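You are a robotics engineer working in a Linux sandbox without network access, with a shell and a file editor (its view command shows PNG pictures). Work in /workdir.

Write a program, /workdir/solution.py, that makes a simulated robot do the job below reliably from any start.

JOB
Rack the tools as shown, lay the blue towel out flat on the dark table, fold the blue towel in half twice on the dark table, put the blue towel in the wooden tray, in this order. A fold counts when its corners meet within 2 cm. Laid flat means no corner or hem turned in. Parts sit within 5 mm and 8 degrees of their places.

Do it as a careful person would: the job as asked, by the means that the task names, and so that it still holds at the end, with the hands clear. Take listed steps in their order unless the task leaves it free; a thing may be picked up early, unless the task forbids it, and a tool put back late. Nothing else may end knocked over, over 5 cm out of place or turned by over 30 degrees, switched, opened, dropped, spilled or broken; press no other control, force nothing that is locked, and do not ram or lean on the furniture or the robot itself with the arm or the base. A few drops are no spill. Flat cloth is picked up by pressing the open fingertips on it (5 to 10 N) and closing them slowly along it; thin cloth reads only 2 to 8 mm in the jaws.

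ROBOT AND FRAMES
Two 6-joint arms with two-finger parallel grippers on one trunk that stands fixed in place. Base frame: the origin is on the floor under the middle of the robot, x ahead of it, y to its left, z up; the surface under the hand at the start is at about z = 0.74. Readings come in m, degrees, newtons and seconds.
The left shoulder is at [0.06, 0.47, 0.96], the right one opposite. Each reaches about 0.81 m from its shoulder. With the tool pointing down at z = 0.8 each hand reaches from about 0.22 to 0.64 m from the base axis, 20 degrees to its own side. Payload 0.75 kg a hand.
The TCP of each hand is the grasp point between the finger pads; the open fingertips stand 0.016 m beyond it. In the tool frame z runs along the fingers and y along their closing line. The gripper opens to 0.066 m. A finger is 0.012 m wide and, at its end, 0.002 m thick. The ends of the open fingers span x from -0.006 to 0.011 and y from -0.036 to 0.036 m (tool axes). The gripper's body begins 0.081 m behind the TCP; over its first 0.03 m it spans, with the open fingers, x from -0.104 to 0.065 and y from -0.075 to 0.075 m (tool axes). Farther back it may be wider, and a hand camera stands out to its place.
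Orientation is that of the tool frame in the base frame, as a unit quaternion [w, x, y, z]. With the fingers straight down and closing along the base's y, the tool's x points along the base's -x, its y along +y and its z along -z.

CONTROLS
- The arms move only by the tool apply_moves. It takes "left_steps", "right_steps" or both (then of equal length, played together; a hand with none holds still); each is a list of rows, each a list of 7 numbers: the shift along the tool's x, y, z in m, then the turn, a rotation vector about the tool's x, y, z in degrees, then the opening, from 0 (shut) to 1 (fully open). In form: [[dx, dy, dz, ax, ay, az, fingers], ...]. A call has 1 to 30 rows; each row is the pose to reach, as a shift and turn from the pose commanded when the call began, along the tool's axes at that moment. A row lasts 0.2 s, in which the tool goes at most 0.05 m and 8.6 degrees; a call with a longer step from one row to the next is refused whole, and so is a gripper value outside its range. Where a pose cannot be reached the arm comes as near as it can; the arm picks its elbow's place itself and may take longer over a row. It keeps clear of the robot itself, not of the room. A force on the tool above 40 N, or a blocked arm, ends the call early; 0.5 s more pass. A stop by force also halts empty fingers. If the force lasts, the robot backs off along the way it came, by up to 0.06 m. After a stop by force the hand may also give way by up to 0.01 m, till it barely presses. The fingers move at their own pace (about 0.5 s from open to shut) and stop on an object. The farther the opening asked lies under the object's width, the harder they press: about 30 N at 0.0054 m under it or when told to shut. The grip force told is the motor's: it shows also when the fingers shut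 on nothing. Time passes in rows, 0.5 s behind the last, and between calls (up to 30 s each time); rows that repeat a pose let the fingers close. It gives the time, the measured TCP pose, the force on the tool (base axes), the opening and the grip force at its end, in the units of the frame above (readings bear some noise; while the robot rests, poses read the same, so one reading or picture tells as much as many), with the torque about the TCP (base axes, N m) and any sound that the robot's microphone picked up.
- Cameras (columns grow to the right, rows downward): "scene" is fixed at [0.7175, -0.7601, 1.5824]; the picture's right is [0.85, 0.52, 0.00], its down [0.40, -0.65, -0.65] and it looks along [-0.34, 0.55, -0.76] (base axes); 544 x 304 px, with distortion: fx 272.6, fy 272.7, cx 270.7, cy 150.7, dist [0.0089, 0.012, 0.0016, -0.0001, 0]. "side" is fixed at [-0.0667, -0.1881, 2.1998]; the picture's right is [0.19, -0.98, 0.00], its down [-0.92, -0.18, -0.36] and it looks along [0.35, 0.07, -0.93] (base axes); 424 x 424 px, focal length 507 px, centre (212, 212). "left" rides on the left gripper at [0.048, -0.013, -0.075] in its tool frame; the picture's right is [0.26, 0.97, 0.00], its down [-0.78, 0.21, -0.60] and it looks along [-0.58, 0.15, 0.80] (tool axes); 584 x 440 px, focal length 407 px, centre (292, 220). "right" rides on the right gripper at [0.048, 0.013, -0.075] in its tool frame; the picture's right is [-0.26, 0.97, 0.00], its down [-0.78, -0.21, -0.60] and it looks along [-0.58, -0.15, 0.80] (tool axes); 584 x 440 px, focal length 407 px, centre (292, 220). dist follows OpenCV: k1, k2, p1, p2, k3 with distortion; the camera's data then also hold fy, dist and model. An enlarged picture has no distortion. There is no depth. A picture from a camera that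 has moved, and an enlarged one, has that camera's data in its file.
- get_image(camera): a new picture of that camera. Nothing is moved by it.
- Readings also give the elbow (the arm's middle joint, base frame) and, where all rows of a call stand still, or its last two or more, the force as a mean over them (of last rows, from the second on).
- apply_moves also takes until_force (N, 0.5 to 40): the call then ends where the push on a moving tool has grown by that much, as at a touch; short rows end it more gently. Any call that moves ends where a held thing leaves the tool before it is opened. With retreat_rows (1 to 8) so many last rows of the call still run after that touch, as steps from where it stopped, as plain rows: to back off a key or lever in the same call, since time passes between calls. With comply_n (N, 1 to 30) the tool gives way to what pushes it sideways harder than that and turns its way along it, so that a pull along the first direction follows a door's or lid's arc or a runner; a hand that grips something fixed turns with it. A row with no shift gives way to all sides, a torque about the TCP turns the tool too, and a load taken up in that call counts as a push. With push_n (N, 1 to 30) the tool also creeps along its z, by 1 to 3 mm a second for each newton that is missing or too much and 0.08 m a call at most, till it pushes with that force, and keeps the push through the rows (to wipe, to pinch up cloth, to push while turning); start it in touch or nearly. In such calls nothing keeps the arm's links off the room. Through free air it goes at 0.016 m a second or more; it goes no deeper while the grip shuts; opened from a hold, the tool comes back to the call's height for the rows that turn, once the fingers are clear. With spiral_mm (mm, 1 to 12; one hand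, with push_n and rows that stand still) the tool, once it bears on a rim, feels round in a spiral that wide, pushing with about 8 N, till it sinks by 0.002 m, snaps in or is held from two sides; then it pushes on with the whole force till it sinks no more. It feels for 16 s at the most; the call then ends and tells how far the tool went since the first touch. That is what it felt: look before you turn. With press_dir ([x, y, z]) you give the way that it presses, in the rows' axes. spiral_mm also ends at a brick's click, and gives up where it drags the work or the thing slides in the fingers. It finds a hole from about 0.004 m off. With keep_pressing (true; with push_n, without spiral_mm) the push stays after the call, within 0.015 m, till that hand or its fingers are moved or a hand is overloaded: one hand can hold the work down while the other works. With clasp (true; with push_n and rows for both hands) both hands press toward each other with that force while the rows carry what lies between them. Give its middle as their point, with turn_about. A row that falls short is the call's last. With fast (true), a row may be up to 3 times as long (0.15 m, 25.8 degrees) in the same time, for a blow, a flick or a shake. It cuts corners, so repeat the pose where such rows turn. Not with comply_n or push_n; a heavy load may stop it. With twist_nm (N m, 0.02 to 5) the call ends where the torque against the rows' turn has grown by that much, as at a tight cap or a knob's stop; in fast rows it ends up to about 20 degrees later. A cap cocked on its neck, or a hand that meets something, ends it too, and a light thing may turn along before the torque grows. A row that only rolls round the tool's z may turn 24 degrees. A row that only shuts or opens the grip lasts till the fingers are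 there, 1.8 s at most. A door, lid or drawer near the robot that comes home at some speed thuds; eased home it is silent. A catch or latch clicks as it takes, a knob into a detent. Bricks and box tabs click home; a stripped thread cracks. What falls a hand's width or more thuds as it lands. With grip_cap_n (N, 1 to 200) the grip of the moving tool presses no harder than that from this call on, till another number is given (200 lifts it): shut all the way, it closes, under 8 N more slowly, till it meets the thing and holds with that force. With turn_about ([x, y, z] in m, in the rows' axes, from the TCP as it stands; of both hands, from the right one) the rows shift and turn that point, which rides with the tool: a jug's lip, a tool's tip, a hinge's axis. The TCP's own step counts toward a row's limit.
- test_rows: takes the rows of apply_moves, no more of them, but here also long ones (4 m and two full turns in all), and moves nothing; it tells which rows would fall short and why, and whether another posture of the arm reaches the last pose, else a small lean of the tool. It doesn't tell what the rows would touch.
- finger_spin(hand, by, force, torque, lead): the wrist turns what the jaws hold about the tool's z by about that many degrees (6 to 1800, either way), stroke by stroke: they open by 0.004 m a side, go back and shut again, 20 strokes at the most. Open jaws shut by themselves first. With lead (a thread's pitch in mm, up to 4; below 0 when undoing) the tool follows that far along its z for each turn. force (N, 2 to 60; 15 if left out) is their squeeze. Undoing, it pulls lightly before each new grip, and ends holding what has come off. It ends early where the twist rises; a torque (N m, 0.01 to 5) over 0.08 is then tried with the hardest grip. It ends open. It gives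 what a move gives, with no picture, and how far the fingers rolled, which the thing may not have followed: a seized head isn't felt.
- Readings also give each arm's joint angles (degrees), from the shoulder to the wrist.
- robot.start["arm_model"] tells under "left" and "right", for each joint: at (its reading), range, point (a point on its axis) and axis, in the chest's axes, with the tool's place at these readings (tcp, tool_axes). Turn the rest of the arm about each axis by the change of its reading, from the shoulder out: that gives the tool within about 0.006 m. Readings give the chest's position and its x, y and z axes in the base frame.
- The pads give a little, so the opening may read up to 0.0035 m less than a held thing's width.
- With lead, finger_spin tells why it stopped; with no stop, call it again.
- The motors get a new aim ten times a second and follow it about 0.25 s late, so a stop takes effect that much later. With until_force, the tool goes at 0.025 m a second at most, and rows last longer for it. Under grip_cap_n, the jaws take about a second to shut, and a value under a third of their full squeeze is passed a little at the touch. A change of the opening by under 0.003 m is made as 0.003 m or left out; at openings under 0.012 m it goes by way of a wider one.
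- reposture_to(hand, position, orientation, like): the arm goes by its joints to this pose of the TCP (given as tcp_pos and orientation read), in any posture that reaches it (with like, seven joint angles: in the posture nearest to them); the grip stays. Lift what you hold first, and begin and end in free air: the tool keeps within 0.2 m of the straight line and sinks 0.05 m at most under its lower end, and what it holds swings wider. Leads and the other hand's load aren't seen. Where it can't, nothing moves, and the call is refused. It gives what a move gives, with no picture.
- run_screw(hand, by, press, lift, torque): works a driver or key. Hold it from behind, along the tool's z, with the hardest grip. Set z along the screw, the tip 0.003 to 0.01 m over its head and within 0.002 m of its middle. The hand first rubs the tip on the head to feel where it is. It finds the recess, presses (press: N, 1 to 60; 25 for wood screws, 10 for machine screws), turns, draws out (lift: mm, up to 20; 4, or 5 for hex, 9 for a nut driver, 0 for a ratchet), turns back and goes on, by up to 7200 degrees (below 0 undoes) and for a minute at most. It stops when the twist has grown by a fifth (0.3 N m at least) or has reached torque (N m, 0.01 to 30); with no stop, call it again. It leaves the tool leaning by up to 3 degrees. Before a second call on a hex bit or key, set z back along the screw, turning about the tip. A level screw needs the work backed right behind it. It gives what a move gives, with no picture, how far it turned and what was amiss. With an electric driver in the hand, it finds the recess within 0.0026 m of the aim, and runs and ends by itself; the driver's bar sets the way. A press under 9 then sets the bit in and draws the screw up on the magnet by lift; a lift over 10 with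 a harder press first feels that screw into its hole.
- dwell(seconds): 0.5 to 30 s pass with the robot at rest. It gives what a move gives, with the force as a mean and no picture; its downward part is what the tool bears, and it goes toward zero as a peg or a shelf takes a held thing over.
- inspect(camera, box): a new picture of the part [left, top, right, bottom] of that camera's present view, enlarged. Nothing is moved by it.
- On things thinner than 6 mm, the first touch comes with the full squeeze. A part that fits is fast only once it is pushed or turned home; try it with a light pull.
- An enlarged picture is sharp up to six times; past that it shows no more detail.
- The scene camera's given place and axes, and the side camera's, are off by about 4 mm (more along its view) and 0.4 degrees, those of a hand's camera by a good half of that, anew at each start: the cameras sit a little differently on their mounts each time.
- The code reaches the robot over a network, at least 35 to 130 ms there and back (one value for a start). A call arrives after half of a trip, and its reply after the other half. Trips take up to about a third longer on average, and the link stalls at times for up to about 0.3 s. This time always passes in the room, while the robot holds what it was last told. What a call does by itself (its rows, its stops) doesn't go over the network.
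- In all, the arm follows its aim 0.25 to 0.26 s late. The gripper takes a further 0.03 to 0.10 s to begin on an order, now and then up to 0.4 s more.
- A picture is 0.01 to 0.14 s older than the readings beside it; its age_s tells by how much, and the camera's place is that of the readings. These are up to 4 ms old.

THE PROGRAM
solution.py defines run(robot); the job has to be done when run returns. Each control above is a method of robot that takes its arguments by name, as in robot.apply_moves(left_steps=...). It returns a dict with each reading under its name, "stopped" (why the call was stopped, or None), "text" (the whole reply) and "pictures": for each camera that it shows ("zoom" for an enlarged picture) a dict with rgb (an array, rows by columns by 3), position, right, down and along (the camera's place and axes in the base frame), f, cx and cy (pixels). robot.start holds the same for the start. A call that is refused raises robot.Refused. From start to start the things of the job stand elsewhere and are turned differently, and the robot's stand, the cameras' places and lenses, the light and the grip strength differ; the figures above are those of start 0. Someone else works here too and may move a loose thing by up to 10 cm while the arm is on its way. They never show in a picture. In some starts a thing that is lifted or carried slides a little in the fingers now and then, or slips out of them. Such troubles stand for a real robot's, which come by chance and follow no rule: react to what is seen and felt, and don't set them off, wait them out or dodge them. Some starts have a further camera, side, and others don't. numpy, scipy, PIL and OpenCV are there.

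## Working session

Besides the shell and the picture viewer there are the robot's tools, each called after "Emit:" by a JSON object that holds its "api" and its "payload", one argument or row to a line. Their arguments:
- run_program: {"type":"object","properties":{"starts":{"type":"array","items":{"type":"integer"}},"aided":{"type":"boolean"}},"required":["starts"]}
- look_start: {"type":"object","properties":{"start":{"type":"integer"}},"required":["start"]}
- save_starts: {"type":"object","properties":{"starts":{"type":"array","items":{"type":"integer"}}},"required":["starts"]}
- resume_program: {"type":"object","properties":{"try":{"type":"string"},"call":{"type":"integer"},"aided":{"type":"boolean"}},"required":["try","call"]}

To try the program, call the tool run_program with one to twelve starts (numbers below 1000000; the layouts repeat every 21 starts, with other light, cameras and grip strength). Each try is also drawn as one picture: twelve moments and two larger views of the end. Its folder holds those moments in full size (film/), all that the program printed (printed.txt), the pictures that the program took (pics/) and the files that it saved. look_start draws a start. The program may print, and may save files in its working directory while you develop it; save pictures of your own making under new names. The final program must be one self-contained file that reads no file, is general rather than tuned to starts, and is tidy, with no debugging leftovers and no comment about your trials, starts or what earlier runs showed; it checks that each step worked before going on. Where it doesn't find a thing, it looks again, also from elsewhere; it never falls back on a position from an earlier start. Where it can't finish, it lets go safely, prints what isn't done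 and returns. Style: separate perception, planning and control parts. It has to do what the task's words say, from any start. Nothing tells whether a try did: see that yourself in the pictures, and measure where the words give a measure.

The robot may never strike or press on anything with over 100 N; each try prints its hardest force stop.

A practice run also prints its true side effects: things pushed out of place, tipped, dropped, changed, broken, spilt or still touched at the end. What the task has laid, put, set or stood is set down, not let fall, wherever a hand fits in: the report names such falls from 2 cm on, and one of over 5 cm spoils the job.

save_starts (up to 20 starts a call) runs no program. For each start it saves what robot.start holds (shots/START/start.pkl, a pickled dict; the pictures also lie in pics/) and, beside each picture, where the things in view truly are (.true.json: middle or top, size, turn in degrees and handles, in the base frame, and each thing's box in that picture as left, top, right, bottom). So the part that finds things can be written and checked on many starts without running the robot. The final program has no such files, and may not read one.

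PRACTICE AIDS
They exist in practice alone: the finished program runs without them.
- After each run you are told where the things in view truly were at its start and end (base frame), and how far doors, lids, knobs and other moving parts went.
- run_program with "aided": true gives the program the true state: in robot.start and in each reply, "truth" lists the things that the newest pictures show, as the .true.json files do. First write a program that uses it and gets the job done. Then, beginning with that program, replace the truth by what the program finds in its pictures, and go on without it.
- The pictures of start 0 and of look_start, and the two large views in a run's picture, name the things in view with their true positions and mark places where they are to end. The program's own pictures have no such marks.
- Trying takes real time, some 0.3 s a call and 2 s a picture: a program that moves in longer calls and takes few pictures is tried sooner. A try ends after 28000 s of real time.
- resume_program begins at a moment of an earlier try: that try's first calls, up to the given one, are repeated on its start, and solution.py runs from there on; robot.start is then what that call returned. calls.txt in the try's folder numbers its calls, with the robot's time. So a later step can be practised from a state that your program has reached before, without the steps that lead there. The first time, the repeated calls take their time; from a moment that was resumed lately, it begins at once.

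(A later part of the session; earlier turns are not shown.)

```bash
cd /workdir; cp -r src src_071; wc -l src/*.py; cat src/r_towel.py
```

```text
   302 src/a_geometry.py
   224 src/b_views.py
   117 src/c_things.py
   186 src/d_thing_sight.py
   310 src/e_towel_sight.py
   174 src/g_planning.py
   192 src/h_towel_plan.py
    96 src/i_rack_plan.py
   284 src/m_control.py
   109 src/p_survey.py
   277 src/q_rack.py
   591 src/r_towel.py
    50 src/z_job.py
  2912 total
# ======================================================================================
# Control: the towel
# ======================================================================================

TOWEL_SEARCH = np.array([(0.62, -0.35), (0.42, -0.10), (0.40, -0.45), (0.62, 0.0), (0.42, 0.25), (0.65, -0.60)])
TOWEL_STEPS = ("lay the towel flat", "fold it in half", "fold it in half again", "put it in the tray")
STEP_TRIES = {1: 3, 2: 3, 3: 7}  # how often the step after so many others may fail before the towel is spread anew
STAGE_HEIGHTS = CLOTH_Z + np.array([0.0, 0.0, 0.001, 0.003, 0.009])  # of the towel's outline after so many of the steps


class TowelWork:
    """Spreads, folds and puts away the towel."""

    def __init__(self, body, things):
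        self.body, self.arms, self.planners, self.room = body, body.arms, body.planners, body.room
        self.things = things
        self.place = TOWEL_SEARCH[0]  # where it is thought to be
        self.spot = TOWEL_SEARCH[1]  # where it is to lie flat
        self.made = self.done = 0  # how many of its steps were made, and how many were seen to hold
        self.inner = {}
        self.misses = []  # places where a pinch got no cloth
        self.rolled_pleats = 0
        self.packet_shifts = cycle((-0.005, 0.003, -0.013, 0.011, -0.001, -0.009, 0.007))

    def holds(self, hand):
        return self.arms[hand].grip == 0 and self.arms[hand].width > LEAST_PLEAT

    def park(self, *hands):
        goals = {}
        for hand in hands:
            model, place = self.body.models[hand], np.array([0.36, SIDE[hand] * 0.34, 1.06])
            goals[hand] = model.inverse(Pose(place, attitude(model.heading(place), 10.0)))
        self.body.travel({hand: goal for hand, goal in goals.items() if np.abs(goal - self.arms[hand].command).max() > 1.0})

    def view_from_above(self, hand, place, distance, avoid=(), pitch=10.0):
        goal = self.planners[hand].viewpoint(at_height(place, TABLE_Z), distance, pitch, avoid=avoid)
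        if goal is None:
            return None
        self.body.travel({hand: goal}, hold=2, grips={hand: MAX_OPENING})
        return self.body.look(hand)

    def view_of_place(self, target, views):
        """A view from above by the nearer hand, but rather by one that has taken few of these views."""
        hand = min(HANDS, key=lambda h: length(target - self.body.models[h].shoulder[:2]) + 0.1 * sum(v.model.hand == h for v in views))
        if length(self.arms[OTHER[hand]].pose.p[:2] - target) < 0.25:
            self.park(OTHER[hand])
        return self.view_from_above(hand, target, 0.40, [view.pose.p for view in views])

    def views_round(self, place):
        """Views of the table either side of this place, by both hands at once; else one view by the nearer hand."""
        goals = {}
        for hand in HANDS:
            spot = at_height(place + [-0.02, 0.11 * SIDE[hand]], TABLE_Z)
            if length((spot - self.body.models[hand].shoulder)[:2]) < 0.68:
                goal = self.planners[hand].viewpoint(spot, 0.45, 14.0, -20.0 * SIDE[hand], other=goals.get(OTHER[hand], False))
                goals.update({} if goal is None else {hand: goal})
        if len(goals) < 2:
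            return list(filter(None, [self.view_of_place(place, [])]))
        self.body.travel(goals, hold=2, grips=dict.fromkeys(goals, MAX_OPENING))
        return [self.body.look(hand) for hand in goals]

    def note_place(self, views):
        towel = TowelMap(views)
        if towel.found:
            self.place = towel.centre

    def first_views(self, place):
        """The folded towel is measured best in one plumb view."""
        if self.made < 3:
            return self.views_round(place)
        self.park("left")
        view = self.view_from_above("right", place, 0.42, pitch=0.0)
        return [view] if view else self.views_round(place)

    def map_towel(self):
        """Look at the towel from above till its whole outline is seen; if it is not at its last place, search the table."""
        z = STAGE_HEIGHTS[self.made]
        for place in [self.place, *TOWEL_SEARCH]:
            towel = TowelMap(self.first_views(place), z)
            if towel.share() > 0.04:
                break
        else:
            raise Trouble("the towel is not found")
        while len(towel.views) < 5:
            unseen = towel.unseen_rim()
            if len(unseen) < 10 and (len(towel.views) >= 2 or self.made >= 3):
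                break
            target = towel.centre if len(unseen) < 10 else (towel.centre + unseen[np.argmax(length(unseen - towel.centre))]) / 2
            view = self.view_of_place(target, towel.views)
            better = view and TowelMap(towel.views + [view], z)
            if not (better and better.found):
                break
            towel = better
        self.place = towel.centre
        note('MAP', len(towel.views), 'share %.3f misfit %.4f un %.2f' % (towel.share(), misfit(towel.outline, towel.box.size), towel.unevenness()), towel.box.size, [round(c.flaw, 1) for c in towel.corners()], corners_now(self, False))  #DEV
        return towel

    def work_fingers(self, hands, openings, force, inward, **how):
        """Take the pressing fingers through these openings while the hands go so far toward their inner fingers."""
        first = self.arms[next(iter(hands))].grip
        t = (openings - first) / (openings[-1] - first + 1e-9)
        quiver = np.outer(np.arange(len(t)) % 2, np.eye(6)[5]) * 0.6 * (inward == 0)
        rows = {hand: resampled(self.arms[hand].model.straight(self.arms[hand].command, self.aim_inward(hand, inward)), t) + quiver for hand in hands}
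        self.body.play(rows, dict.fromkeys(hands, openings), **self.body.pushing(hands, force), **how)

    def inward(self, hand):
        return self.inner[hand] * unit(self.arms[hand].aim.R[:2, 1])

    def aim_inward(self, hand, distance):
        return Pose(self.arms[hand].aim.p + at_height(distance * self.inward(hand), 0.0), self.arms[hand].aim.R)

    def touch_down(self, targets, force, **how):
        """From just above the targets, press the fingertips on the cloth."""
        for height in (0.012, 0.002):
            self.body.steer({hand: raised(t, height) for hand, t in targets.items()})
        self.body.press(targets, force, 4, **how)

    def close_on_cloth(self, targets, force, anchored):
        """From just above the targets: press the open fingertips on the cloth and close them slowly along it."""
        self.touch_down(targets, force)
        for hand in targets: show(self.body, hand, 'pressed %s' % (self.arms[hand].pose.p - targets[hand].p))  #DEV
        self.work_fingers(targets, np.append(np.linspace(PINCH_OPENING, 0.0, 9)[1:], [0.0] * 3), force, anchored * PINCH_OPENING / 2, grip_cap_n=CLOTH_SQUEEZE)
        self.tighten(targets)
        note('pinched', *['%s %.1f/%.0f' % (h, self.arms[h].width * 1e3, self.arms[h].squeeze) for h in targets])  #DEV

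    def tighten(self, hands):
        """Shut again the fingers that have stopped on the cloth with too little squeeze."""
        for cap in (0.8 * CLOTH_SQUEEZE, CLOTH_SQUEEZE):
            weak = [hand for hand in hands if self.holds(hand) and self.arms[hand].squeeze < 0.5 * CLOTH_SQUEEZE]
            if weak:
                self.body.set_grips(dict.fromkeys(weak, 0.0), grip_cap_n=cap)

    def hover(self, pinches, opening=PINCH_OPENING):
        """Bring the open hands over their pinches; returns the tool poses on the cloth."""
        if pinches is None:
            note('no pinch plan')  #DEV
            raise Slip
        targets = {hand: self.body.models[hand].forward(pinch.posture) for hand, pinch in pinches.items()}
        self.inner.update({hand: pinch.inner for hand, pinch in pinches.items()})
        close = len(targets) == 2 and length(targets["left"].p - targets["right"].p) < 0.2
        for back, aside, height in [(0.02, 0.08, 0.09)] * bool(close) + [(0.0, 0.0, 0.06)]:
            self.body.travel({hand: self.body.models[hand].inverse(Pose(t.p + [-back, aside * SIDE[hand], height], t.R)) for hand, t in targets.items()},
                             hold=1, grips=dict.fromkeys(pinches, opening), gap=0.02)
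        return targets

    def pinch(self, targets, anchored=False, firmness=1.0, least=LEAST_PLEAT):
        """Pinch the cloth below the hands; a hand that gets too little of it tries again, with more weight on one finger."""
        self.body.settle({hand: raised(t, 0.028) for hand, t in targets.items()})
        for force, lean in ((8.0, 0.0), (10.0, 1.0), (10.0, -1.0)):
            self.close_on_cloth({hand: Pose(t.p, t.R @ turn(0, lean)) for hand, t in targets.items()}, firmness * force, anchored)
            for hand in targets: self.body.look(hand)  #DEV
            targets = {hand: t for hand, t in targets.items() if self.arms[hand].width < least or not self.holds(hand)}
            if not targets:
                return
            self.undo_pinch(targets, anchored * PINCH_OPENING / 2)
        self.misses += [t.p[:2] for t in targets.values()]
        raise Slip

    def plan(self, places, **how):
        busy = any(self.holds(hand) or self.arms[hand].fingertip[2] < TABLE_Z + 0.03 for hand in HANDS if hand not in places)
        return plan_pinches(self.planners, places, other=None if busy else False, **how)

    def pinch_tip(self, hand, tip, later_turn=0.0):
        self.pinch(self.hover(self.plan({hand: (tip.place + TIP_DEPTH * tip.inward, tip.inward, 0.0, later_turn)})))

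    def lower(self, hands, height, shift=np.zeros(2), floor=CLOTH_Z):
        """Bring the fingertips down to this height over the floor."""
        self.body.settle({hand: tool_at(at_height(self.arms[hand].fingertip[:2] + shift, floor + height), self.arms[hand].pose.R) for hand in hands})

    def undo_pinch(self, hands, outward=0.0):
        """Opened while they press and go so far outward, the fingers pull their pleat smooth again."""
        self.work_fingers(hands, np.append(np.linspace(0.012, PINCH_OPENING, 7), PINCH_OPENING), 5.0, -outward, grip_cap_n=NO_CAP)
        self.body.lift(hands, 0.04)

    def let_go(self, hands):
        """Open the fingers and draw them up."""
        self.body.set_grips({hand: max(self.arms[hand].grip, 0.025) for hand in hands}, grip_cap_n=NO_CAP)
        self.body.lift(hands, 0.09)

    def yaws(self, turned=0.0):
        return {hand: yaw_of(arm.aim.R) + turned for hand, arm in self.arms.items()}

    def carry(self, yaws, apart, stations, speed=0.15, hold=0, upright=False):
        """Lead the hands, so far apart from right to left, through these places of their middle and heights without a stop."""
        paths = {hand: self.arms[hand].command[None] for hand in yaws}
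        for middle, height in stations:
            starts = {hand: path[-1] for hand, path in paths.items()}
            places = {hand: at_height(np.add(middle, SIDE[hand] * apart / 2), CLOTH_Z + height) for hand in yaws}
            leg = carrying_paths(self.planners, starts, plan_holds(self.planners, places, yaws, starts, upright))
            paths = {hand: np.concatenate([path, leg[hand][1:]]) for hand, path in paths.items()}
        self.body.follow(paths, speed, hold)
        if not all(self.holds(hand) for hand in yaws):
            note('LOST')  #DEV
            raise Slip

    def holding(self):
        return [hand for hand in HANDS if self.holds(hand)]

    def grips(self):
        """The middle between the fingertips that hold the cloth, and the way from the right one to the left."""
        tips = np.array([self.arms[hand].fingertip[:2] for hand in self.holding()])
        return tips.mean(0), tips[0] - tips[-1]

    def hoist(self, drop, longest=0.0, turned=None, upright=False):
        """Lift the cloth till it hangs free, and draw it taut between the hands, to this span at the most."""
        yaws, (middle, apart) = {hand: self.yaws()[hand] for hand in self.holding()}, self.grips()
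        for height, speed in ((0.05, 0.1), (drop + 0.09, 0.18)):
            self.carry(yaws, apart, [(middle, height)], speed, upright=upright)
        span, gain = length(apart), np.inf
        while span < longest - 0.008 and gain > 0.016:
            self.carry(yaws, unit(apart) * min(span + 0.03, longest), [(middle, drop + 0.09)], hold=1)
            gain = length(self.grips()[1]) - span
            span += gain
            note('stretch', span, gain, longest)  #DEV
        turned = wrap(90.0 - bearing(apart)) if turned is None else turned
        return Hang({hand: yaw + turned for hand, yaw in yaws.items()}, span * direction(bearing(apart) + turned), drop, upright)

    def bring(self, hang, *stations, speed=0.12, hold=0, upright=False):
        self.carry(hang.yaws, hang.apart, stations, speed, hold, upright or hang.upright)

    def sway(self, hang, middle):
        """Swing the cloth to and fro, so that what lies on top of it falls down."""
        self.bring(hang, (middle, hang.drop + 0.09), speed=0.15)
        swing = 0.035 * np.append(np.tile([1.0, 0.0, -1.0, 0.0], 3), [0.0] * 3)
        aims = {hand: self.arms[hand].aim for hand in hang.yaws}
        self.body.play({hand: self.body.models[hand].inverse(Pose(aim.p + np.outer(swing, [1.0, 0.0, 0.0]), aim.R)) for hand, aim in aims.items()})

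    def lay_forward(self, hang, end, back=0.01, dip=0.05):
        """Let the cloth down before the table, so much farther back and so far below its top, and draw it over the edge to the end.

        It has to hang still first, since a corner that swings onto the table's top gets tucked under.
        """
        start, height = np.array([BEFORE_TABLE - back, end[1]]), min(hang.drop - dip, end[0] - BEFORE_TABLE - 0.10)
        self.bring(hang, (start + 0.025 * AHEAD, hang.drop + 0.075), speed=0.15, hold=2)
        self.bring(hang, (start, hang.drop + 0.055), speed=0.05, hold=5)
        note('hung', corners_now(self))  #DEV
        self.bring(hang, (start, height), speed=0.09)
        note('dipped', corners_now(self))  #DEV
        self.bring(hang, (end - (height + 0.025) * AHEAD, height))
        self.bring(hang, (end - 0.02 * AHEAD, 0.025), speed=0.10, upright=True)
        self.lower(hang.yaws, 0.007, 0.02 * AHEAD)
        note('down', corners_now(self), [(self.arms[h].fingertip[:2] * 1e3).round() for h in hang.yaws])  #DEV
        self.let_go(hang.yaws)

    def pin(self, corners, onward):
        """Press the fingertips on the cloth inside these far corners, from where the hands can go on by that shift."""
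        places = {hand: (corner - [0.02, 0.035 * SIDE[hand]], LEFTWARD, 0.0, 0.0, 45.0, False, onward) for hand, corner in corners.items()}
        targets = self.hover(self.plan(places), 0.02)
< truncated lines 264-338 >
...corner.flaw < 1.0)
        found = self.plan({"right": (places, inward, cost)})
        if found is None:
            raise Trouble("the towel is out of reach")
        self.park("left")
        self.pinch(self.hover(found))

    def hang_and_draw(self, tip, way):
        """Let the towel hang from the right hand, then draw it over the table's edge so that its lowest tip trails."""
        arm, none = self.arms["right"], np.zeros(2)
        shoulder, here = arm.model.shoulder[:2], arm.fingertip[:2]
        entry = tip - way * (tip[0] - BEFORE_TABLE) / way[0]
        self.carry({"right": self.yaws()["right"]}, none, [(shoulder + unit(here - shoulder) * min(length(here - shoulder), 0.58), 0.458)], 0.2)
        for station in ((entry, 0.448), (entry, 0.298), (tip + 0.06 * way, 0.298), (tip + 0.38 * way, 0.033)):
            self.carry({"right": bearing(way) + 90.0 * np.sign(self.inner["right"])}, none, [station], 0.18)
        self.lower(["right"], 0.006, 0.015 * way)

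    def trailing_corner(self, target, way):
        """The far end of the towel that the right hand has drawn out, as the left hand's camera shows it."""
        views = []
        for _ in range(3):
            views.append(self.view_from_above("left", target, 0.30, [v.pose.p for v in views]))
            if views[-1] is None:
                break
            towel = TowelMap(views)
            if not towel.found:
                target = target + 0.08 * way
                continue
            target = towel.outline[np.argmax(length(towel.outline - self.arms["right"].fingertip[:2]))]
            tip = towel.tip_near(target, 0.02)
            if tip is not None:
                return towel.corner(tip)
        raise Slip

    def hold_two_points(self, towel):
        """Draw the towel out by tip after tip till it trails by its diagonal, and take the far end with the left hand."""
        tip, way = plan_lane(self.planners, self.room)
        self.pick_heap(towel)
        for least in (0.36, 0.35, 0.30, 0.28):
            self.hang_and_draw(tip, way)
            corner = self.trailing_corner(tip + 0.03 * way, way)
            reach = length(corner.place - self.arms["right"].fingertip[:2])
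            note('tip', corner, reach, corners(self.body.robot))  #DEV
            if reach > least:
                self.pinch_tip("left", corner, wrap(-90.0 - bearing(way)))
                return
            self.let_go(["right"])
            self.park("left")
            self.pinch_tip("right", corner)
        raise Slip

    def lay_doubled(self, towel):
        """Lay the towel from the ends of a diagonal, so that its other corners lie open."""
        self.hold_two_points(towel)
        hang = self.hoist(0.21, TOWEL_DIAGONAL - 2 * TIP_DEPTH - PINCH_OPENING + 0.015)
        self.sway(hang, self.spot - 0.06 * AHEAD)
        self.lay_forward(hang, self.spot + 0.10 * AHEAD)

    def lay_by_hem(self, towel):
        """Take the best open long edge by its ends, and lay the towel down from it.

        Returns False if no such edge is within reach.
        """
        hems = [hem for hem in towel.hems_from_corners() + towel.hems_on_outline() if hem.length > 0.25]
        note('hems', [(h.length, [(e.place, e.flaw) for e in h.ends]) for h in hems])  #DEV
        for hem in sorted(hems, key=lambda h: sum(0.02 * max(end.flaw, 1.0) + 0.01 * end.place[0] for end in h.ends) - min(h.length, TOWEL_LONG - 0.015)):
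            ends = dict(zip(HANDS, sorted(hem.ends, key=lambda end: -end.place[1])))
            apart = ends["left"].place - ends["right"].place
            turned = wrap(90.0 - bearing(apart))
            found = self.plan({hand: (*grip_at(end), 0.0, turned, 15.0 if end.flaw < ROUGH else 60.0) for hand, end in ends.items()}, anchored=True)
            if found is None:
                continue
            self.pinch(self.hover(found), anchored=True)
            drop = np.hypot(TOWEL_SHORT - HEM_INSET - PINCH_OPENING / 2, max(TOWEL_LONG - hem.length - 0.03, 0.0))
            hang = self.hoist(drop, length(self.grips()[1]) + max(TOWEL_LONG - length(apart), 0.0))
            self.lay_backward(hang)
            return True
        return False

    def choose_spot(self):
        """Choose the place for the flat towel, by where the tray stands now."""
        last = self.things.poses.get("tray")
        if not self.things.sight_again("tray") and last:
            self.things.put("tray", last)
        self.spot = plan_spot(self.planners, self.room)
        note('spot', self.spot)  #DEV

    def spread(self, towel, anew):
        """Work the towel till it lies flat, or once at least if it is to be laid anew, and return its map."""
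        best, stalls, pulled, allowed = 0.0, 0.0, False, 1.0
        while anew or towel.unevenness() > allowed:
            self.body.check_time()
            share, anew = towel.share(), False
            allowed += 0.025 * (share > 0.94)
            pulled = not pulled and share > 0.32 and towel.outline[:, 0].min() < TABLE_FRONT + 0.003
            with suppress(Slip, Trouble):
                if pulled:
                    self.pull_in(towel)
                else:
                    best, stalls = max(best, share), 0.0 if share > best + 0.03 else stalls + (0.7 if share > 0.92 else 1.0)
                    if stalls >= 2:
                        self.choose_spot()
                    if not (share > 0.27 and stalls < 2 and self.lay_by_hem(towel)):
                        best, stalls = 0.0, 0.0
                        self.lay_doubled(towel)
            self.set_down()
            self.place = self.spot
            towel = self.map_towel()
        return towel

    def fold_sheet(self, towel):
        """Lift the flat towel by the ends of its middle stripe, and lay it with its halves on each other."""
        box = towel.box
        along, way = box.axes[0] * np.sign(box.axes[0][1]), box.axes[1]
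        places = {hand: towel.middle_line(box.centre + SIDE[hand] * (box.size[0] / 2 - 0.025) * along, way) for hand in HANDS}
        targets = self.hover(self.plan({hand: (place, way) for hand, place in places.items()}, slack=0.0))
        bias = towel.middle_from_stripe(way) - TOP_SHORTER[0] * np.sign(way[0])
        for hand, target in targets.items():
            step = way_to_stripe([self.body.look(hand)], (target.p + target.R @ FINGERTIP)[:2], way)
            note('stripe', hand, step, bias)  #DEV
            if step is not None:
                targets[hand] = Pose(target.p + at_height((step + bias) * way, 0.0), target.R)
        self.pinch(targets)
        gaps = [stripe_gap(self.body.look(hand)) for hand in HANDS]
        note('gaps', gaps)  #DEV
        if min(gaps) < LEAST_STRIPE_GAP - 0.002 * self.rolled_pleats:
            self.rolled_pleats += 1
            self.undo_pinch(targets)
            raise Slip
        fold = np.array([FIRST_FOLD_X, self.spot[1]])
        self.made, self.place = 2, fold - TOWEL_SHORT / 4 * AHEAD
        self.lay_forward(self.hoist((TOWEL_SHORT - PINCH_OPENING) / 2), fold - PINCH_OPENING / 2 * AHEAD)

    def take_ridge(self, far, drawn, surface):
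        """Draw the far hand's pinch to that pose and close the other hand on the ridge over the surface; raise it higher for each new try."""
        near = OTHER[far]
        for lift, height in RIDGE_HEIGHTS:
            self.body.steer({far: raised(drawn, lift)}, 0.04)
            for above in (0.007, 0.0):
                self.body.steer({near: raised(surface, height + above)})
            miss(self.body, near, raised(surface, height));self.body.look(near)  #DEV
            self.body.set_grips({near: 0.0}, 6, grip_cap_n=CLOTH_SQUEEZE)
            self.tighten([near])
            self.body.look(near);note('ridge', *['%s %.1f/%.0f' % (h, a.width * 1e3, a.squeeze) for h, a in self.arms.items()], corners(self.body.robot), spread_of(self.body.robot))  #DEV
            if RIDGE_READING[0] < self.arms[near].width < RIDGE_READING[1] and self.holds(far):
                return
            self.body.set_grips({near: PINCH_OPENING}, 3)
            self.body.lift([near], 0.012)
        raise Slip

    def fold_strip(self, towel):
        """Lift the strip by both ends of its middle line, and lay it with its halves on each other.

        Only a pinch at the closed side gets both layers. It raises a ridge across the strip, which the other hand then takes.
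        """
        box = towel.box
        way, outward = box.axes[0], box.axes[1] * np.sign(box.axes[1][0])
        inside = [towel.middle_line(box.centre + side * (box.size[1] / 2 - 0.03) * outward, way) for side in (1.0, -1.0)]
        closed, opened = towel.edge_from(inside[0], outward), towel.edge_from(inside[1], -outward)
        far, draw, found = plan_ridge(self.planners, closed - FOLD_INSET * outward, opened + OPEN_INSET * outward)
        targets, near = self.hover(found), OTHER[far]
        note('edge', far, closed, opened, draw, [round(np.degrees(np.arccos(-t.R[2, 2]))) for t in targets.values()], [round(yaw_of(t.R)) for t in targets.values()])  #DEV
        targets = {hand: shifted(target, TOP_SHORTER[1] * SIDE[far] * across(outward), 0.002) for hand, target in targets.items()}
        self.body.settle({hand: raised(target, 0.028) for hand, target in targets.items()})
        self.touch_down({near: targets[near]}, 6.0)
        surface = Pose(at_height(targets[near].p, self.arms[near].pose.p[2]), targets[near].R)
        note('surface', (surface.p - targets[near].p)[2])  #DEV
        self.body.lift([near], 0.02)
        self.body.settle({near: shifted(targets[near], -draw - 0.012 * outward, 0.028)})
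        self.pinch({far: shifted(targets[far], -draw)}, firmness=1.2, least=LEAST_DOUBLE_PLEAT)
        self.take_ridge(far, targets[far], surface)
        fold = plan_packet(self.planners, self.room)
        self.made, self.place = 3, fold - TOWEL_LONG / 4 * AHEAD
        self.lay_forward(self.hoist((TOWEL_LONG - PINCH_OPENING) / 2, upright=True), fold - PINCH_OPENING / 2 * AHEAD, 0.02, 0.025)

    def take_packet(self, towel):
        """Take the middle of the second fold with all its layers. Returns the way out through it.

        The outer finger turns the fold up and goes down behind it, so that the jaws close on both faces of the packet.
        """
        box, arm = towel.box, self.arms["right"]
        outward = box.axes[0] * np.sign(box.axes[0][0])
        edge = towel.edge_from(towel.middle_line(box.centre + (box.size[0] / 2 - 0.03) * outward, across(outward)), outward)
        edge = edge + next(self.packet_shifts) * across(outward)
        self.park("left")
        start = self.hover(plan_packet_grip(self.planners["right"], edge, outward), MAX_OPENING)["right"]
        step = way_to_edge(self.body.look("right"), edge, outward, STAGE_HEIGHTS[3]) or 0.0
        note('packet edge', edge, step, round(np.degrees(np.arccos(-start.R[2, 2]))))  #DEV
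        edge, start = edge + step * outward, shifted(start, step * outward)
        self.body.settle({"right": raised(start, 0.028)})
        self.touch_down({"right": start}, 4.0)
        floor = CLOTH_Z + arm.pose.p[2] - start.p[2]
        miss(self.body, 'right', start)  #DEV
        for station in TURN_UP[1:]:
            self.body.sweep("right", packet_pose(start.R, edge, outward, floor, *station), station[2])
            if station[0] < -.017 and station != TURN_UP[2]: self.body.look("right")  #DEV
        for station in CLOSE_IN:
            self.body.sweep("right", packet_pose(start.R, edge, outward, floor, *station), station[2])
            if not cloth_on_finger(self.body.look("right"), arm.width, outward):
                self.body.set_grips({"right": CLOSE_IN[0][2]}, 3)
                raise Slip
        self.body.set_grips({"right": 0.0}, 3, grip_cap_n=PACKET_SQUEEZE)
        self.tighten(["right"])
        self.body.look("right");note('scooped', arm.width, arm.squeeze, corners(self.body.robot), spread_of(self.body.robot))  #DEV
        if not PACKET_READING[0] < arm.width < PACKET_READING[1]:
            raise Slip
        return outward

    def find_tray(self):
        """The inside of the tray, from a new look at it."""
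        if not self.things.sight_again("tray"):
            raise Trouble("the tray is not found")
        pose = self.things.poses["tray"]
        note('tray', told(self.body, 'tray', pose))  #DEV
        return Rectangle(pose.p[:2], pose.R[:2, :2].T, TRAY_INSIDE)

    def into_tray(self, towel):
        """Take the folded towel by its fold and draw it over the rim into the tray."""
        tray = self.find_tray()
        outward, way = self.take_packet(towel), -tray.axes[0] * np.sign(tray.axes[0][1])
        self.made, self.place = 4, tray.centre
        hang = self.hoist(TOWEL_LONG / 2 - 0.01, turned=wrap(bearing(way) - bearing(outward)), upright=True)
        stations = [(tray.centre + along * way, height) for along, height in TRAY_PATH]
        self.bring(hang, stations[0], speed=0.15, hold=4)
        note('tray', self.arms['right'].width, corners_now(self), spread_of(self.body.robot))  #DEV
        self.bring(hang, *stations[1:], speed=0.10)
        self.lower(["right"], 0.008, 0.008 * way, TABLE_Z + 0.008)
        note('tray', corners_now(self), spread_of(self.body.robot))  #DEV
        self.let_go(["right"])

    def confirmed(self, towel, leeway):
        """How many of the steps the map shows to hold, of those that were made."""
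        if self.made == 4 and towel.is_folded(2, -LEFTWARD, leeway) and towel.lies_in(self.find_tray()):
            return 4
        if self.made >= 3 and towel.is_folded(2, AHEAD, leeway):
            return 3
        if self.made >= 2 and towel.is_folded(1, AHEAD, leeway):
            return 2
        return int(self.made == 1 and towel.unevenness() <= 1.0)

    def fold_and_store(self):
        """Do the steps in their order. If a map shows that one has gone wrong, or one fails time after time, the towel is spread anew."""
        steps = {1: self.fold_sheet, 2: self.fold_strip, 3: self.into_tray}
        leeway, failures = 0.0, 0
        self.choose_spot()
        while True:
            towel = self.map_towel()
            self.done = self.confirmed(towel, leeway)
            note('STAGE', self.made, self.done, towel.box.size, spread_of(self.body.robot))  #DEV
            if self.done == len(TOWEL_STEPS):
                return
            self.body.check_time()
            stuck = self.done in steps and failures >= STEP_TRIES[self.done]
            if stuck:
                self.choose_spot()
            if stuck or self.done == 0:
                leeway += 0.0007 * (self.made > 1)
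                self.made = self.done = failures = 0
                towel, self.done = self.spread(towel, stuck), 1
                note('FLAT')  #DEV
            self.made = self.done
            try:
                steps[self.done](towel)
                failures = 0
            except (Slip, Trouble):
                failures += 1
            self.set_down()
```

```bash
cd /workdir; cat src/h_towel_plan.py; cat src/z_job.py
```

```text
# ======================================================================================
# Planning: where and how to work the towel
# ======================================================================================

PINCH_OPENING = 0.056
PACKET_LEAN = 11.0  # of the hand that turns up the second fold, toward its outer finger
# Its way in that, and in closing in on the fold: how far outside the edge the outer fingertip is, how high, and the opening.
TURN_UP = ((0.007, 0.0, 0.066), (-0.007, -0.001, 0.048), (-0.021, 0.018, 0.040), (-0.032, 0.028, 0.040), (-0.022, 0.017, 0.050), (-0.018, 0.003, 0.055))
CLOSE_IN = ((-0.028, 0.003, 0.046), (-0.034, 0.006, 0.014))
PACKET_READING = (0.00275, 0.0095)  # of jaws that hold all layers of the folded towel by their faces
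RIDGE_READING = (0.003, 0.008)  # likewise, with both layers of the strip's ridge in them
LEAST_PLEAT, LEAST_DOUBLE_PLEAT = 0.001, 0.0024  # the readings of a pinch that has any cloth, and both layers of the strip
FIRST_FOLD_X = 0.445
# The way of the hand that lays the folded towel in the tray: how far beyond the tray's middle, and how high.
TRAY_PATH = ((-0.32, 0.225), (-0.16, 0.18), (-0.09, 0.16), (-0.03, 0.11), (0.025, 0.055), (0.062, 0.028))
CLOTH_SQUEEZE, PACKET_SQUEEZE = 15.0, 20.0
TIP_DEPTH = 0.040  # from a tip of the cloth to the middle of a pinch that closes toward it
SIDE_INSET, HEM_INSET = 0.022, 0.036  # from the short and the long edge to the middle of a pinch at a true corner
FINGER_HALF_WIDTH = 0.005
FOLD_INSET, OPEN_INSET = 0.012, 0.018  # from the strip's closed and its open edge to the pinches that make the second fold
RIDGE_DRAWS = (0.040, 0.032, 0.024)  # so far the pinch at the closed edge is drawn outward, which raises the ridge at the open one
RIDGE_HEIGHTS = ((0.018, 0.013), (0.034, 0.013), (0.048, 0.010))  # of that pinch and of the other hand's fingertips, for each try
TOP_SHORTER = (0.0055, 0.004)  # each fold lies so far from the middle, toward the half that comes to lie on top
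TILT_CREEP = 0.00012  # for each degree of tilt, pressed fingers end so much farther out
BEFORE_TABLE = TABLE_FRONT - 0.04  # cloth that hangs here is wiped straight by the table's edge as it is drawn on
AHEAD, LEFTWARD = np.eye(2)

# A posture on the cloth, and the side (along the tool's y) of the inner finger.
Pinch = namedtuple("Pinch", "posture inner cost")
# The yaws of the hands that hold the cloth, the way from the right one to the left, how far the cloth hangs down,
# and whether the two tips of each hand are to stay level.
Hang = namedtuple("Hang", "yaws apart drop upright")


def beyond_reach(planner, places, reach):
    return np.maximum(length(places - planner.model.shoulder[:2]) - reach, 0.0)


def plan_lane(planners, room):
    """A free strip along which the right hand can draw out the towel: where its tip is to end, and the direction."""
    x, y, angle = options(np.arange(0.33, 0.44, 0.01), np.arange(-0.12, 0.20, 0.01), np.arange(-60.0, -19.0, 5.0))
    tip, way = np.stack([x, y], -1), direction(angle)
    entry = tip - way * ((x - BEFORE_TABLE) / way[:, 0])[:, None]
    strip = entry[:, None] + np.linspace(0.0, 1.0, 14)[:, None] * (tip + 0.39 * way - entry)[:, None]
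    cost = np.maximum(0.10 - room.distance(at_height(strip, TABLE_Z), ["base plate"]), 0.0).max(-1)
    cost += 2.0 * (beyond_reach(planners["right"], entry, 0.70) + beyond_reach(planners["right"], strip[:, -1], 0.66)
                   + beyond_reach(planners["left"], tip + 0.06 * way, 0.58))
    best = np.argmin(cost + 0.01 * np.abs(angle + 45.0) / 20 + 0.05 * length(tip - [0.36, 0.04]))
    return tip[best], way[best]


def plan_spot(planners, room):
    """Middle of the place for the flat towel, whose long edges run along the table's front edge."""
    centre = np.stack(options(np.arange(0.405, 0.426, 0.005), np.arange(-0.20, 0.16, 0.005)), -1)
    half = np.array([TOWEL_SHORT, TOWEL_LONG]) / 2
    cost = 2.0 * room.crowding(centre - 0.02 * AHEAD, half + 0.02 * AHEAD, 0.04) + 0.4 * room.crowding(centre, half, 0.10)
    for hand in HANDS:
        hold = centre + (half - 0.025) * [1.0, SIDE[hand]]
        cost += (beyond_reach(planners[hand], hold, 0.56) / 0.15) ** 2 + 0.5 * room.crowding(hold, 0.0, 0.10, over=0.85)
    return centre[np.argmin(cost + 0.2 * length(centre - [0.42, -0.02]) + 25.0 * np.maximum(0.415 - centre[:, 0], 0.0))]


def plan_run(planners, room, y):
    """How far out the hanging towel may touch down, to be drawn toward the robot from there."""
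    x = np.arange(0.50, 0.605, 0.01)
    middle = np.stack([x, 0 * x + y], -1)
    cost = np.maximum.accumulate(room.crowding(middle, (0.01, TOWEL_LONG / 2), 0.04))
    cost += sum(3.0 * beyond_reach(planners[hand], middle + SIDE[hand] * 0.16 * LEFTWARD, 0.65) for hand in HANDS)
    return x[np.argmin(cost - x)]


def ridge_choices(planner, place, along, slack):
    """Postures for a pinch that raises a ridge about along this way, with the lower corners of the fingers at the place."""
    flip, off, tilt = options((0.0, 180.0), np.unique(np.linspace(-slack, slack, 5)), np.arange(-45.0, 46.0, 3.0))
    yaw = bearing(along) + flip + off
    poses = tool_at(at_height(place - TILT_CREEP * tilt[:, None] * direction(yaw), CLOTH_Z), attitude(yaw, tilt))
    poses = Pose(poses.p - poses.R[..., 0] * FINGER_HALF_WIDTH * np.clip(tilt / 4, -1.0, 1.0)[:, None], poses.R)
    ranking = planner.ranked(poses, (tilt / 30) ** 2 + np.abs(off) / 8, gap=0.006, most=100, opening=PINCH_OPENING, touch_table=True, other=False)
    return [Pinch(choice.posture, 1.0, choice.cost) for choice in ranking]


def plan_ridge(planners, closed, opened):
    """For pinches at these places of the strip: the hand for the closed side, its draw, and a Pinch for each hand after the draw."""
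    along = unit(closed - opened)
    for draw in along * np.array(RIDGE_DRAWS)[:, None]:
        plans = [(far, draw, choose_together(planners, {far: ridge_choices(planners[far], closed + draw, along, 0.0),
                                                        OTHER[far]: ridge_choices(planners[OTHER[far]], opened + draw, along, 24.0)}, 0.024)) for far in HANDS]
        if any(plan[2] for plan in plans):
            return min((plan for plan in plans if plan[2]), key=lambda plan: sum(pinch.cost for pinch in plan[2].values()))
    raise Trouble("the strip's middle is out of reach")


def pinch_choices(planner, places, inward, cost=0.0, later_turn=0.0, slack=25.0, anchored=False, onward=0.0, z=CLOTH_Z, **how):
    """Postures for a pinch at one of the places that closes about along the inward way, the best first.

    The fingers start either side of the place and meet there; if anchored, they meet where the inner one starts.
    The hand has to be able to go on by the onward shift.
    """
    places, inward = np.atleast_2d(places), np.atleast_2d(inward)
    index, flip, off, tilt = options(np.arange(len(places)), (-90.0, 90.0), np.unique(np.linspace(-slack, slack, 11)), np.arange(-24.0, 43.0, 6.0))
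    closing = bearing(inward)[index] + off
    follow = direction(closing) * anchored * PINCH_OPENING / 2 + onward
    creep = direction(closing + flip) * TILT_CREEP * tilt[:, None]
    poses = tool_at(at_height(places[index] - creep, z), attitude(closing + flip, tilt))
    roll = wrap(closing + flip - planner.model.heading(places[index]))
    cost = (np.broadcast_to(cost, len(places))[index] + np.abs(off) / 20 + np.abs(tilt) / 30 + np.abs(roll) / 200
            + np.maximum(np.maximum(np.abs(roll), np.abs(roll + later_turn)) - 110.0, 0.0) / 20)
    fine = planner.usable(Pose(poses.p + at_height(follow, 0.0), poses.R))[1] > 0
    fine &= places[index, 0] - np.abs(direction(closing)[:, 0]) * PINCH_OPENING / 2 > TABLE_FRONT + 0.008
    return [Pinch(choice.posture, -np.sign(flip[choice.index]), choice.cost)
            for choice in planner.ranked(poses, np.where(fine, cost, np.inf), gap=0.006, most=40, opening=PINCH_OPENING, touch_table=True, **how)]


def grip_at(corner):
    """Place and inward way of a pinch at this end of a long edge. It closes along the short edge, so that this hangs straight."""
    short_edge = across(corner.long_edge) * np.sign(across(corner.long_edge) @ corner.inward)
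    return corner.place + SIDE_INSET * corner.long_edge + HEM_INSET * short_edge, short_edge


def plan_pinches(planners, places, **how):
    """A Pinch for each hand at its (places, inward ways[, cost, later turn]), or None."""
    return choose_together(planners, {hand: pinch_choices(planners[hand], *place, **how) for hand, place in places.items()})


def packet_pose(axes, edge, outward, floor, outside, height, opening):
    """The tool's pose at one station of its way round the folded towel's edge; the fingers' lean is taken into account."""
    return tool_at(at_height(edge + (outside - opening / 2) * outward, floor + height + opening / 2 * np.sin(np.radians(PACKET_LEAN))), axes)


def plan_packet_grip(planner, edge, outward):
    """A leaning Pinch across this edge from which the hand can go all the way round it; None if there is none."""
    lean = turn(2, bearing(outward)) @ turn(1, PACKET_LEAN) @ turn(2, -bearing(outward))
    for pinch in pinch_choices(planner, edge + (TURN_UP[0][0] - MAX_OPENING / 2) * outward, -outward, slack=0.0, other=False):
        axes = lean @ planner.model.forward(pinch.posture).R
        postures, ease = zip(*(planner.usable(packet_pose(axes, edge, outward, CLOTH_Z, *station)) for station in TURN_UP + CLOSE_IN))
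        if min(ease) > 3.0:
            return {planner.arm.hand: pinch._replace(posture=postures[0])}
    return None


def hold_choices(planner, place, yaw, like, slack, upright, roll):
    """Postures with the fingertips at the place, at about this yaw and much like the posture given.

    If upright, both tips are level. The wrist rolls no farther than so much, since a full turn would twist the cloth.
    """
    axes = planner.model.forward(like).R
    pointing = turn(2, upright * (yaw - yaw_of(axes))) @ axes[:, 2]
    off, toward, angle = options(np.linspace(-slack, slack, 7), (0.0, 180.0) if upright else np.arange(-80.0, 81.0, 20.0), np.arange(0.0, 100.0, 6.0))
    poses = tool_at(place, tipped(yaw + off, toward + (yaw + off if upright else planner.model.heading(place)), angle))
    cost = np.abs(off) / 15 + angle / 40 + length(poses.R[:, :, 2] - pointing) * 2.0
    cost[np.abs(planner.model.inverse(poses)[:, 5] - like[5]) > roll] = np.inf
    return planner.ranked(poses, cost, gap=0.005, most=60, touch_table=True, other=False)


def plan_holds(planners, places, yaws, like, upright=False):
    """Postures in which the hands hold the cloth at these places, much like the postures given."""
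    for gap, *how in ((0.024, 10.0, upright, 220.0), (0.016, 10.0, False, 220.0), (0.012, 60.0, False, 220.0), (0.012, 60.0, False, 360.0)):
        found = choose_together(planners, {hand: hold_choices(planners[hand], places[hand], yaw, like[hand], *how) for hand, yaw in yaws.items()}, gap)
        if found is not None:
            return {hand: choice.posture for hand, choice in found.items()}
    note("no hold", places, yaws)  #DEV
    raise Trouble("the arms cannot hold the towel there")


def carrying_paths(planners, starts, goals, splits=2):
    """Paths for the hands that hold the cloth. The distance between two hands changes evenly, and the arms keep apart."""
    models = {hand: planners[hand].model for hand in goals}
    paths = {hand: models[hand].glide(starts[hand], goal) for hand, goal in goals.items()}
    if len(goals) == 1:
        return paths
    t, half = np.linspace(0.0, 1.0, PATH_POINTS)[:, None], PATH_POINTS // 2
    tools = {hand: models[hand].forward(paths[hand]) for hand in HANDS}
    left, right = (tools[hand].p + tools[hand].R @ FINGERTIP for hand in HANDS)
    span = unit(left - right) * ((1 - t) * length(left[0] - right[0]) + t * length(left[-1] - right[-1]))
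    tips = {hand: (left + right + SIDE[hand] * span) / 2 for hand in HANDS}
    paths = {hand: models[hand].glide(starts[hand], goals[hand], tips[hand] - tools[hand].R @ FINGERTIP) for hand in HANDS}
    gaps = planners["left"].gap_to_other(paths["left"], paths["right"])
    if not splits or gaps.min() > min(gaps[0], gaps[-1], 0.014) - 0.002:
        return paths
    halfway = plan_holds(planners, {hand: tips[hand][half] for hand in HANDS}, {hand: yaw_of(tools[hand].R[half]) for hand in HANDS},
                         {hand: paths[hand][half] for hand in HANDS})
    first, second = (carrying_paths(planners, *ends, splits - 1) for ends in ((starts, halfway), (halfway, goals)))
    return {hand: np.concatenate([first[hand], second[hand][1:]])[::2] for hand in HANDS}


def plan_packet(planners, room):
    """Where the middle of the second fold is to lie, for the right hand to take the folded towel from there."""
    fold = np.stack(options([0.485], np.arange(-0.10, 0.06, 0.005)), -1)
    cost = room.crowding(fold - 0.13 * AHEAD, (0.13, 0.075), 0.04)
    return fold[np.argmin(cost + (beyond_reach(planners["right"], fold, 0.57) / 0.10) ** 2 + 0.5 * np.abs(fold[:, 1]))]


# ======================================================================================
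# The job
# ======================================================================================

class Job:
    """The steps in their order; each begins only when the one before it is seen to hold."""

    def __init__(self, robot):
        self.body = Body(robot)
        robot.body = self.body; cv2.setNumThreads(1)  #DEV
        self.things = Things(self.body)
        self.racking, self.towel = Racking(self.body, self.things), TowelWork(self.body, self.things)

    def look_round(self):
        views = survey(self.body)
        pickle.dump({h: self.body.models[h].errors for h in HANDS}, open('/workdir/cal/%s.pkl' % hashlib_key(None), 'wb'))  #DEV
        self.racking.note_rests()
        self.towel.note_place(views)
        if "stand" in self.things.search(list(SHAPES), views):
            raise Trouble("the tool stand is not found")

    def work(self):
        self.look_round()
        for name in PARTS:
            self.racking.rack(name)
        note('RACKED', *[seated(self.body, n) for n in PARTS])  #DEV
        self.towel.fold_and_store()

    def clear_hands(self):
        """Put down whatever is still held, and take the hands away."""
        with suppress(Slip, Trouble):
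            self.racking.free_hand()
        with suppress(Slip, Trouble):
            self.towel.set_down()
        with suppress(Trouble):
            self.towel.park(*HANDS)

    def undone(self):
        return ["rack the " + name for name in PARTS if name not in self.racking.racked] + list(TOWEL_STEPS[self.towel.done:])


def run(robot):
    job = Job(robot)
    try:
        job.work()
    except Trouble as trouble:
        print("Stopped:", trouble)
    finally:
        job.clear_hands()
        print("Not done: " + "; ".join(job.undone()) if job.undone() else "The job is done.")
```

```bash
cd /workdir; sed -n 258,340p src/r_towel.py
```

```text
        self.body.lift(corners, 0.09)

    def pull_in(self, towel):
        """Drag the towel that hangs over the table's edge onto the table."""
        corners = {hand: towel.outer_corner([1.0, SIDE[hand]]) for hand in HANDS}
        self.pin(corners, (self.spot[0] + TOWEL_SHORT / 2 - min(corner[0] for corner in corners.values())) * AHEAD)
        self.drag(corners)

    def far_corner(self, hand, edge):
        """The far corner on the hand's side of the towel, whose far edge is about that far out."""
        view = self.view_from_above(hand, np.array([edge - 0.03, self.spot[1] + SIDE[hand] * 0.15]), 0.30)
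        towel = view and TowelMap([view])
        if not (towel and towel.found and towel.outline[:, 0].max() > TABLE_FRONT + 0.12):
            raise Slip
        return towel.outer_corner([1.0, SIDE[hand]])

    def lay_backward(self, hang):
        """Draw the cloth down toward the robot till the held hem hangs over the table's edge, and drag it back by its far corners.

        One hand at a time changes over, so that the towel cannot slide off. If it is still doubled, it is laid forward instead.
        """
        y, free = self.spot[1], hang.drop + 0.018
        start = plan_run(self.planners, self.room, y)
        end = TABLE_FRONT - (0.015 if start > 0.515 else 0.035)
        self.bring(hang, ((start, y), free + 0.03), speed=0.15, hold=4)
        note('hung', start, corners_now(self))  #DEV
        run = ((start - 0.03, free + 0.008), (start - 0.11, free - 0.028), (start - 0.16, free - 0.065), (end + 0.02, 0.035), (end, 0.02))
        self.bring(hang, *[((x, y), height) for x, height in run])
        note('edge', corners_now(self), [(self.arms[h].fingertip * 1e3).round() for h in hang.yaws])  #DEV
        if not covers(self.body.look("scene"), (TABLE_FRONT + 0.04, y - 0.14), (TABLE_FRONT + 0.18, y + 0.14)):
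            self.lay_forward(hang, self.spot + 0.10 * AHEAD)
            return
        pinned = {}
        with suppress(Slip):
            for hand in HANDS:
                self.let_go([hand])
                corner = self.far_corner(hand, end + free)
                note('far', hand, corner, corners_now(self, False))  #DEV
                self.pin({hand: corner}, (self.spot[0] + TOWEL_SHORT / 2 - end - free) * AHEAD)
                pinned[hand] = corner
        if pinned:
            self.drag(pinned)

    def set_down(self):
        """Put on the table whatever the hands still hold, and open them."""
        idle = [hand for hand in HANDS if not self.holds(hand)]
        for hand in idle:
            if self.arms[hand].grip == 0 or self.arms[hand].fingertip[2] < TABLE_Z + 0.03:
                self.let_go([hand])
        for hand in sorted(HANDS, key=lambda hand: -self.arms[hand].fingertip[0]):
            arm = self.arms[hand]
            if self.holding() == [hand] and (arm.fingertip[2] > TABLE_Z + 0.08 or arm.fingertip[0] < TABLE_FRONT + 0.03):
                self.park(OTHER[hand])
                with suppress(Slip, Trouble):
                    for height in (max(arm.fingertip[2] - CLOTH_Z, 0.40), 0.04):
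                        self.carry({hand: self.yaws()[hand]}, np.zeros(2), [(self.spot + [0.03, 0.05 * SIDE[hand]], height)])
            if arm.grip == 0:
                self.let_go([hand])

    def pick_heap(self, towel):
        """Pinch an outer tip of the heap with the right hand, a true corner if one shows."""
        rim = towel.outline[::6]
        share, inward, _ = towel.around(rim)
        places = rim + TIP_DEPTH * inward
        cost = 12.0 * share + sum(2.0 * (length(places - miss) < 0.04) for miss in self.misses)
        cost -= sum(1.5 * (length(rim - corner.place) < 0.008) for corner in towel.corners() if corner.flaw < 1.0)
        found = self.plan({"right": (places, inward, cost)})
        if found is None:
            raise Trouble("the towel is out of reach")
        self.park("left")
        self.pinch(self.hover(found))

    def hang_and_draw(self, tip, way):
        """Let the towel hang from the right hand, then draw it over the table's edge so that its lowest tip trails."""
        arm, none = self.arms["right"], np.zeros(2)
        shoulder, here = arm.model.shoulder[:2], arm.fingertip[:2]
        entry = tip - way * (tip[0] - BEFORE_TABLE) / way[0]
        self.carry({"right": self.yaws()["right"]}, none, [(shoulder + unit(here - shoulder) * min(length(here - shoulder), 0.58), 0.458)], 0.2)
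        for station in ((entry, 0.448), (entry, 0.298), (tip + 0.06 * way, 0.298), (tip + 0.38 * way, 0.033)):
            self.carry({"right": bearing(way) + 90.0 * np.sign(self.inner["right"])}, none, [station], 0.18)
        self.lower(["right"], 0.006, 0.015 * way)

    def trailing_corner(self, target, way):
```

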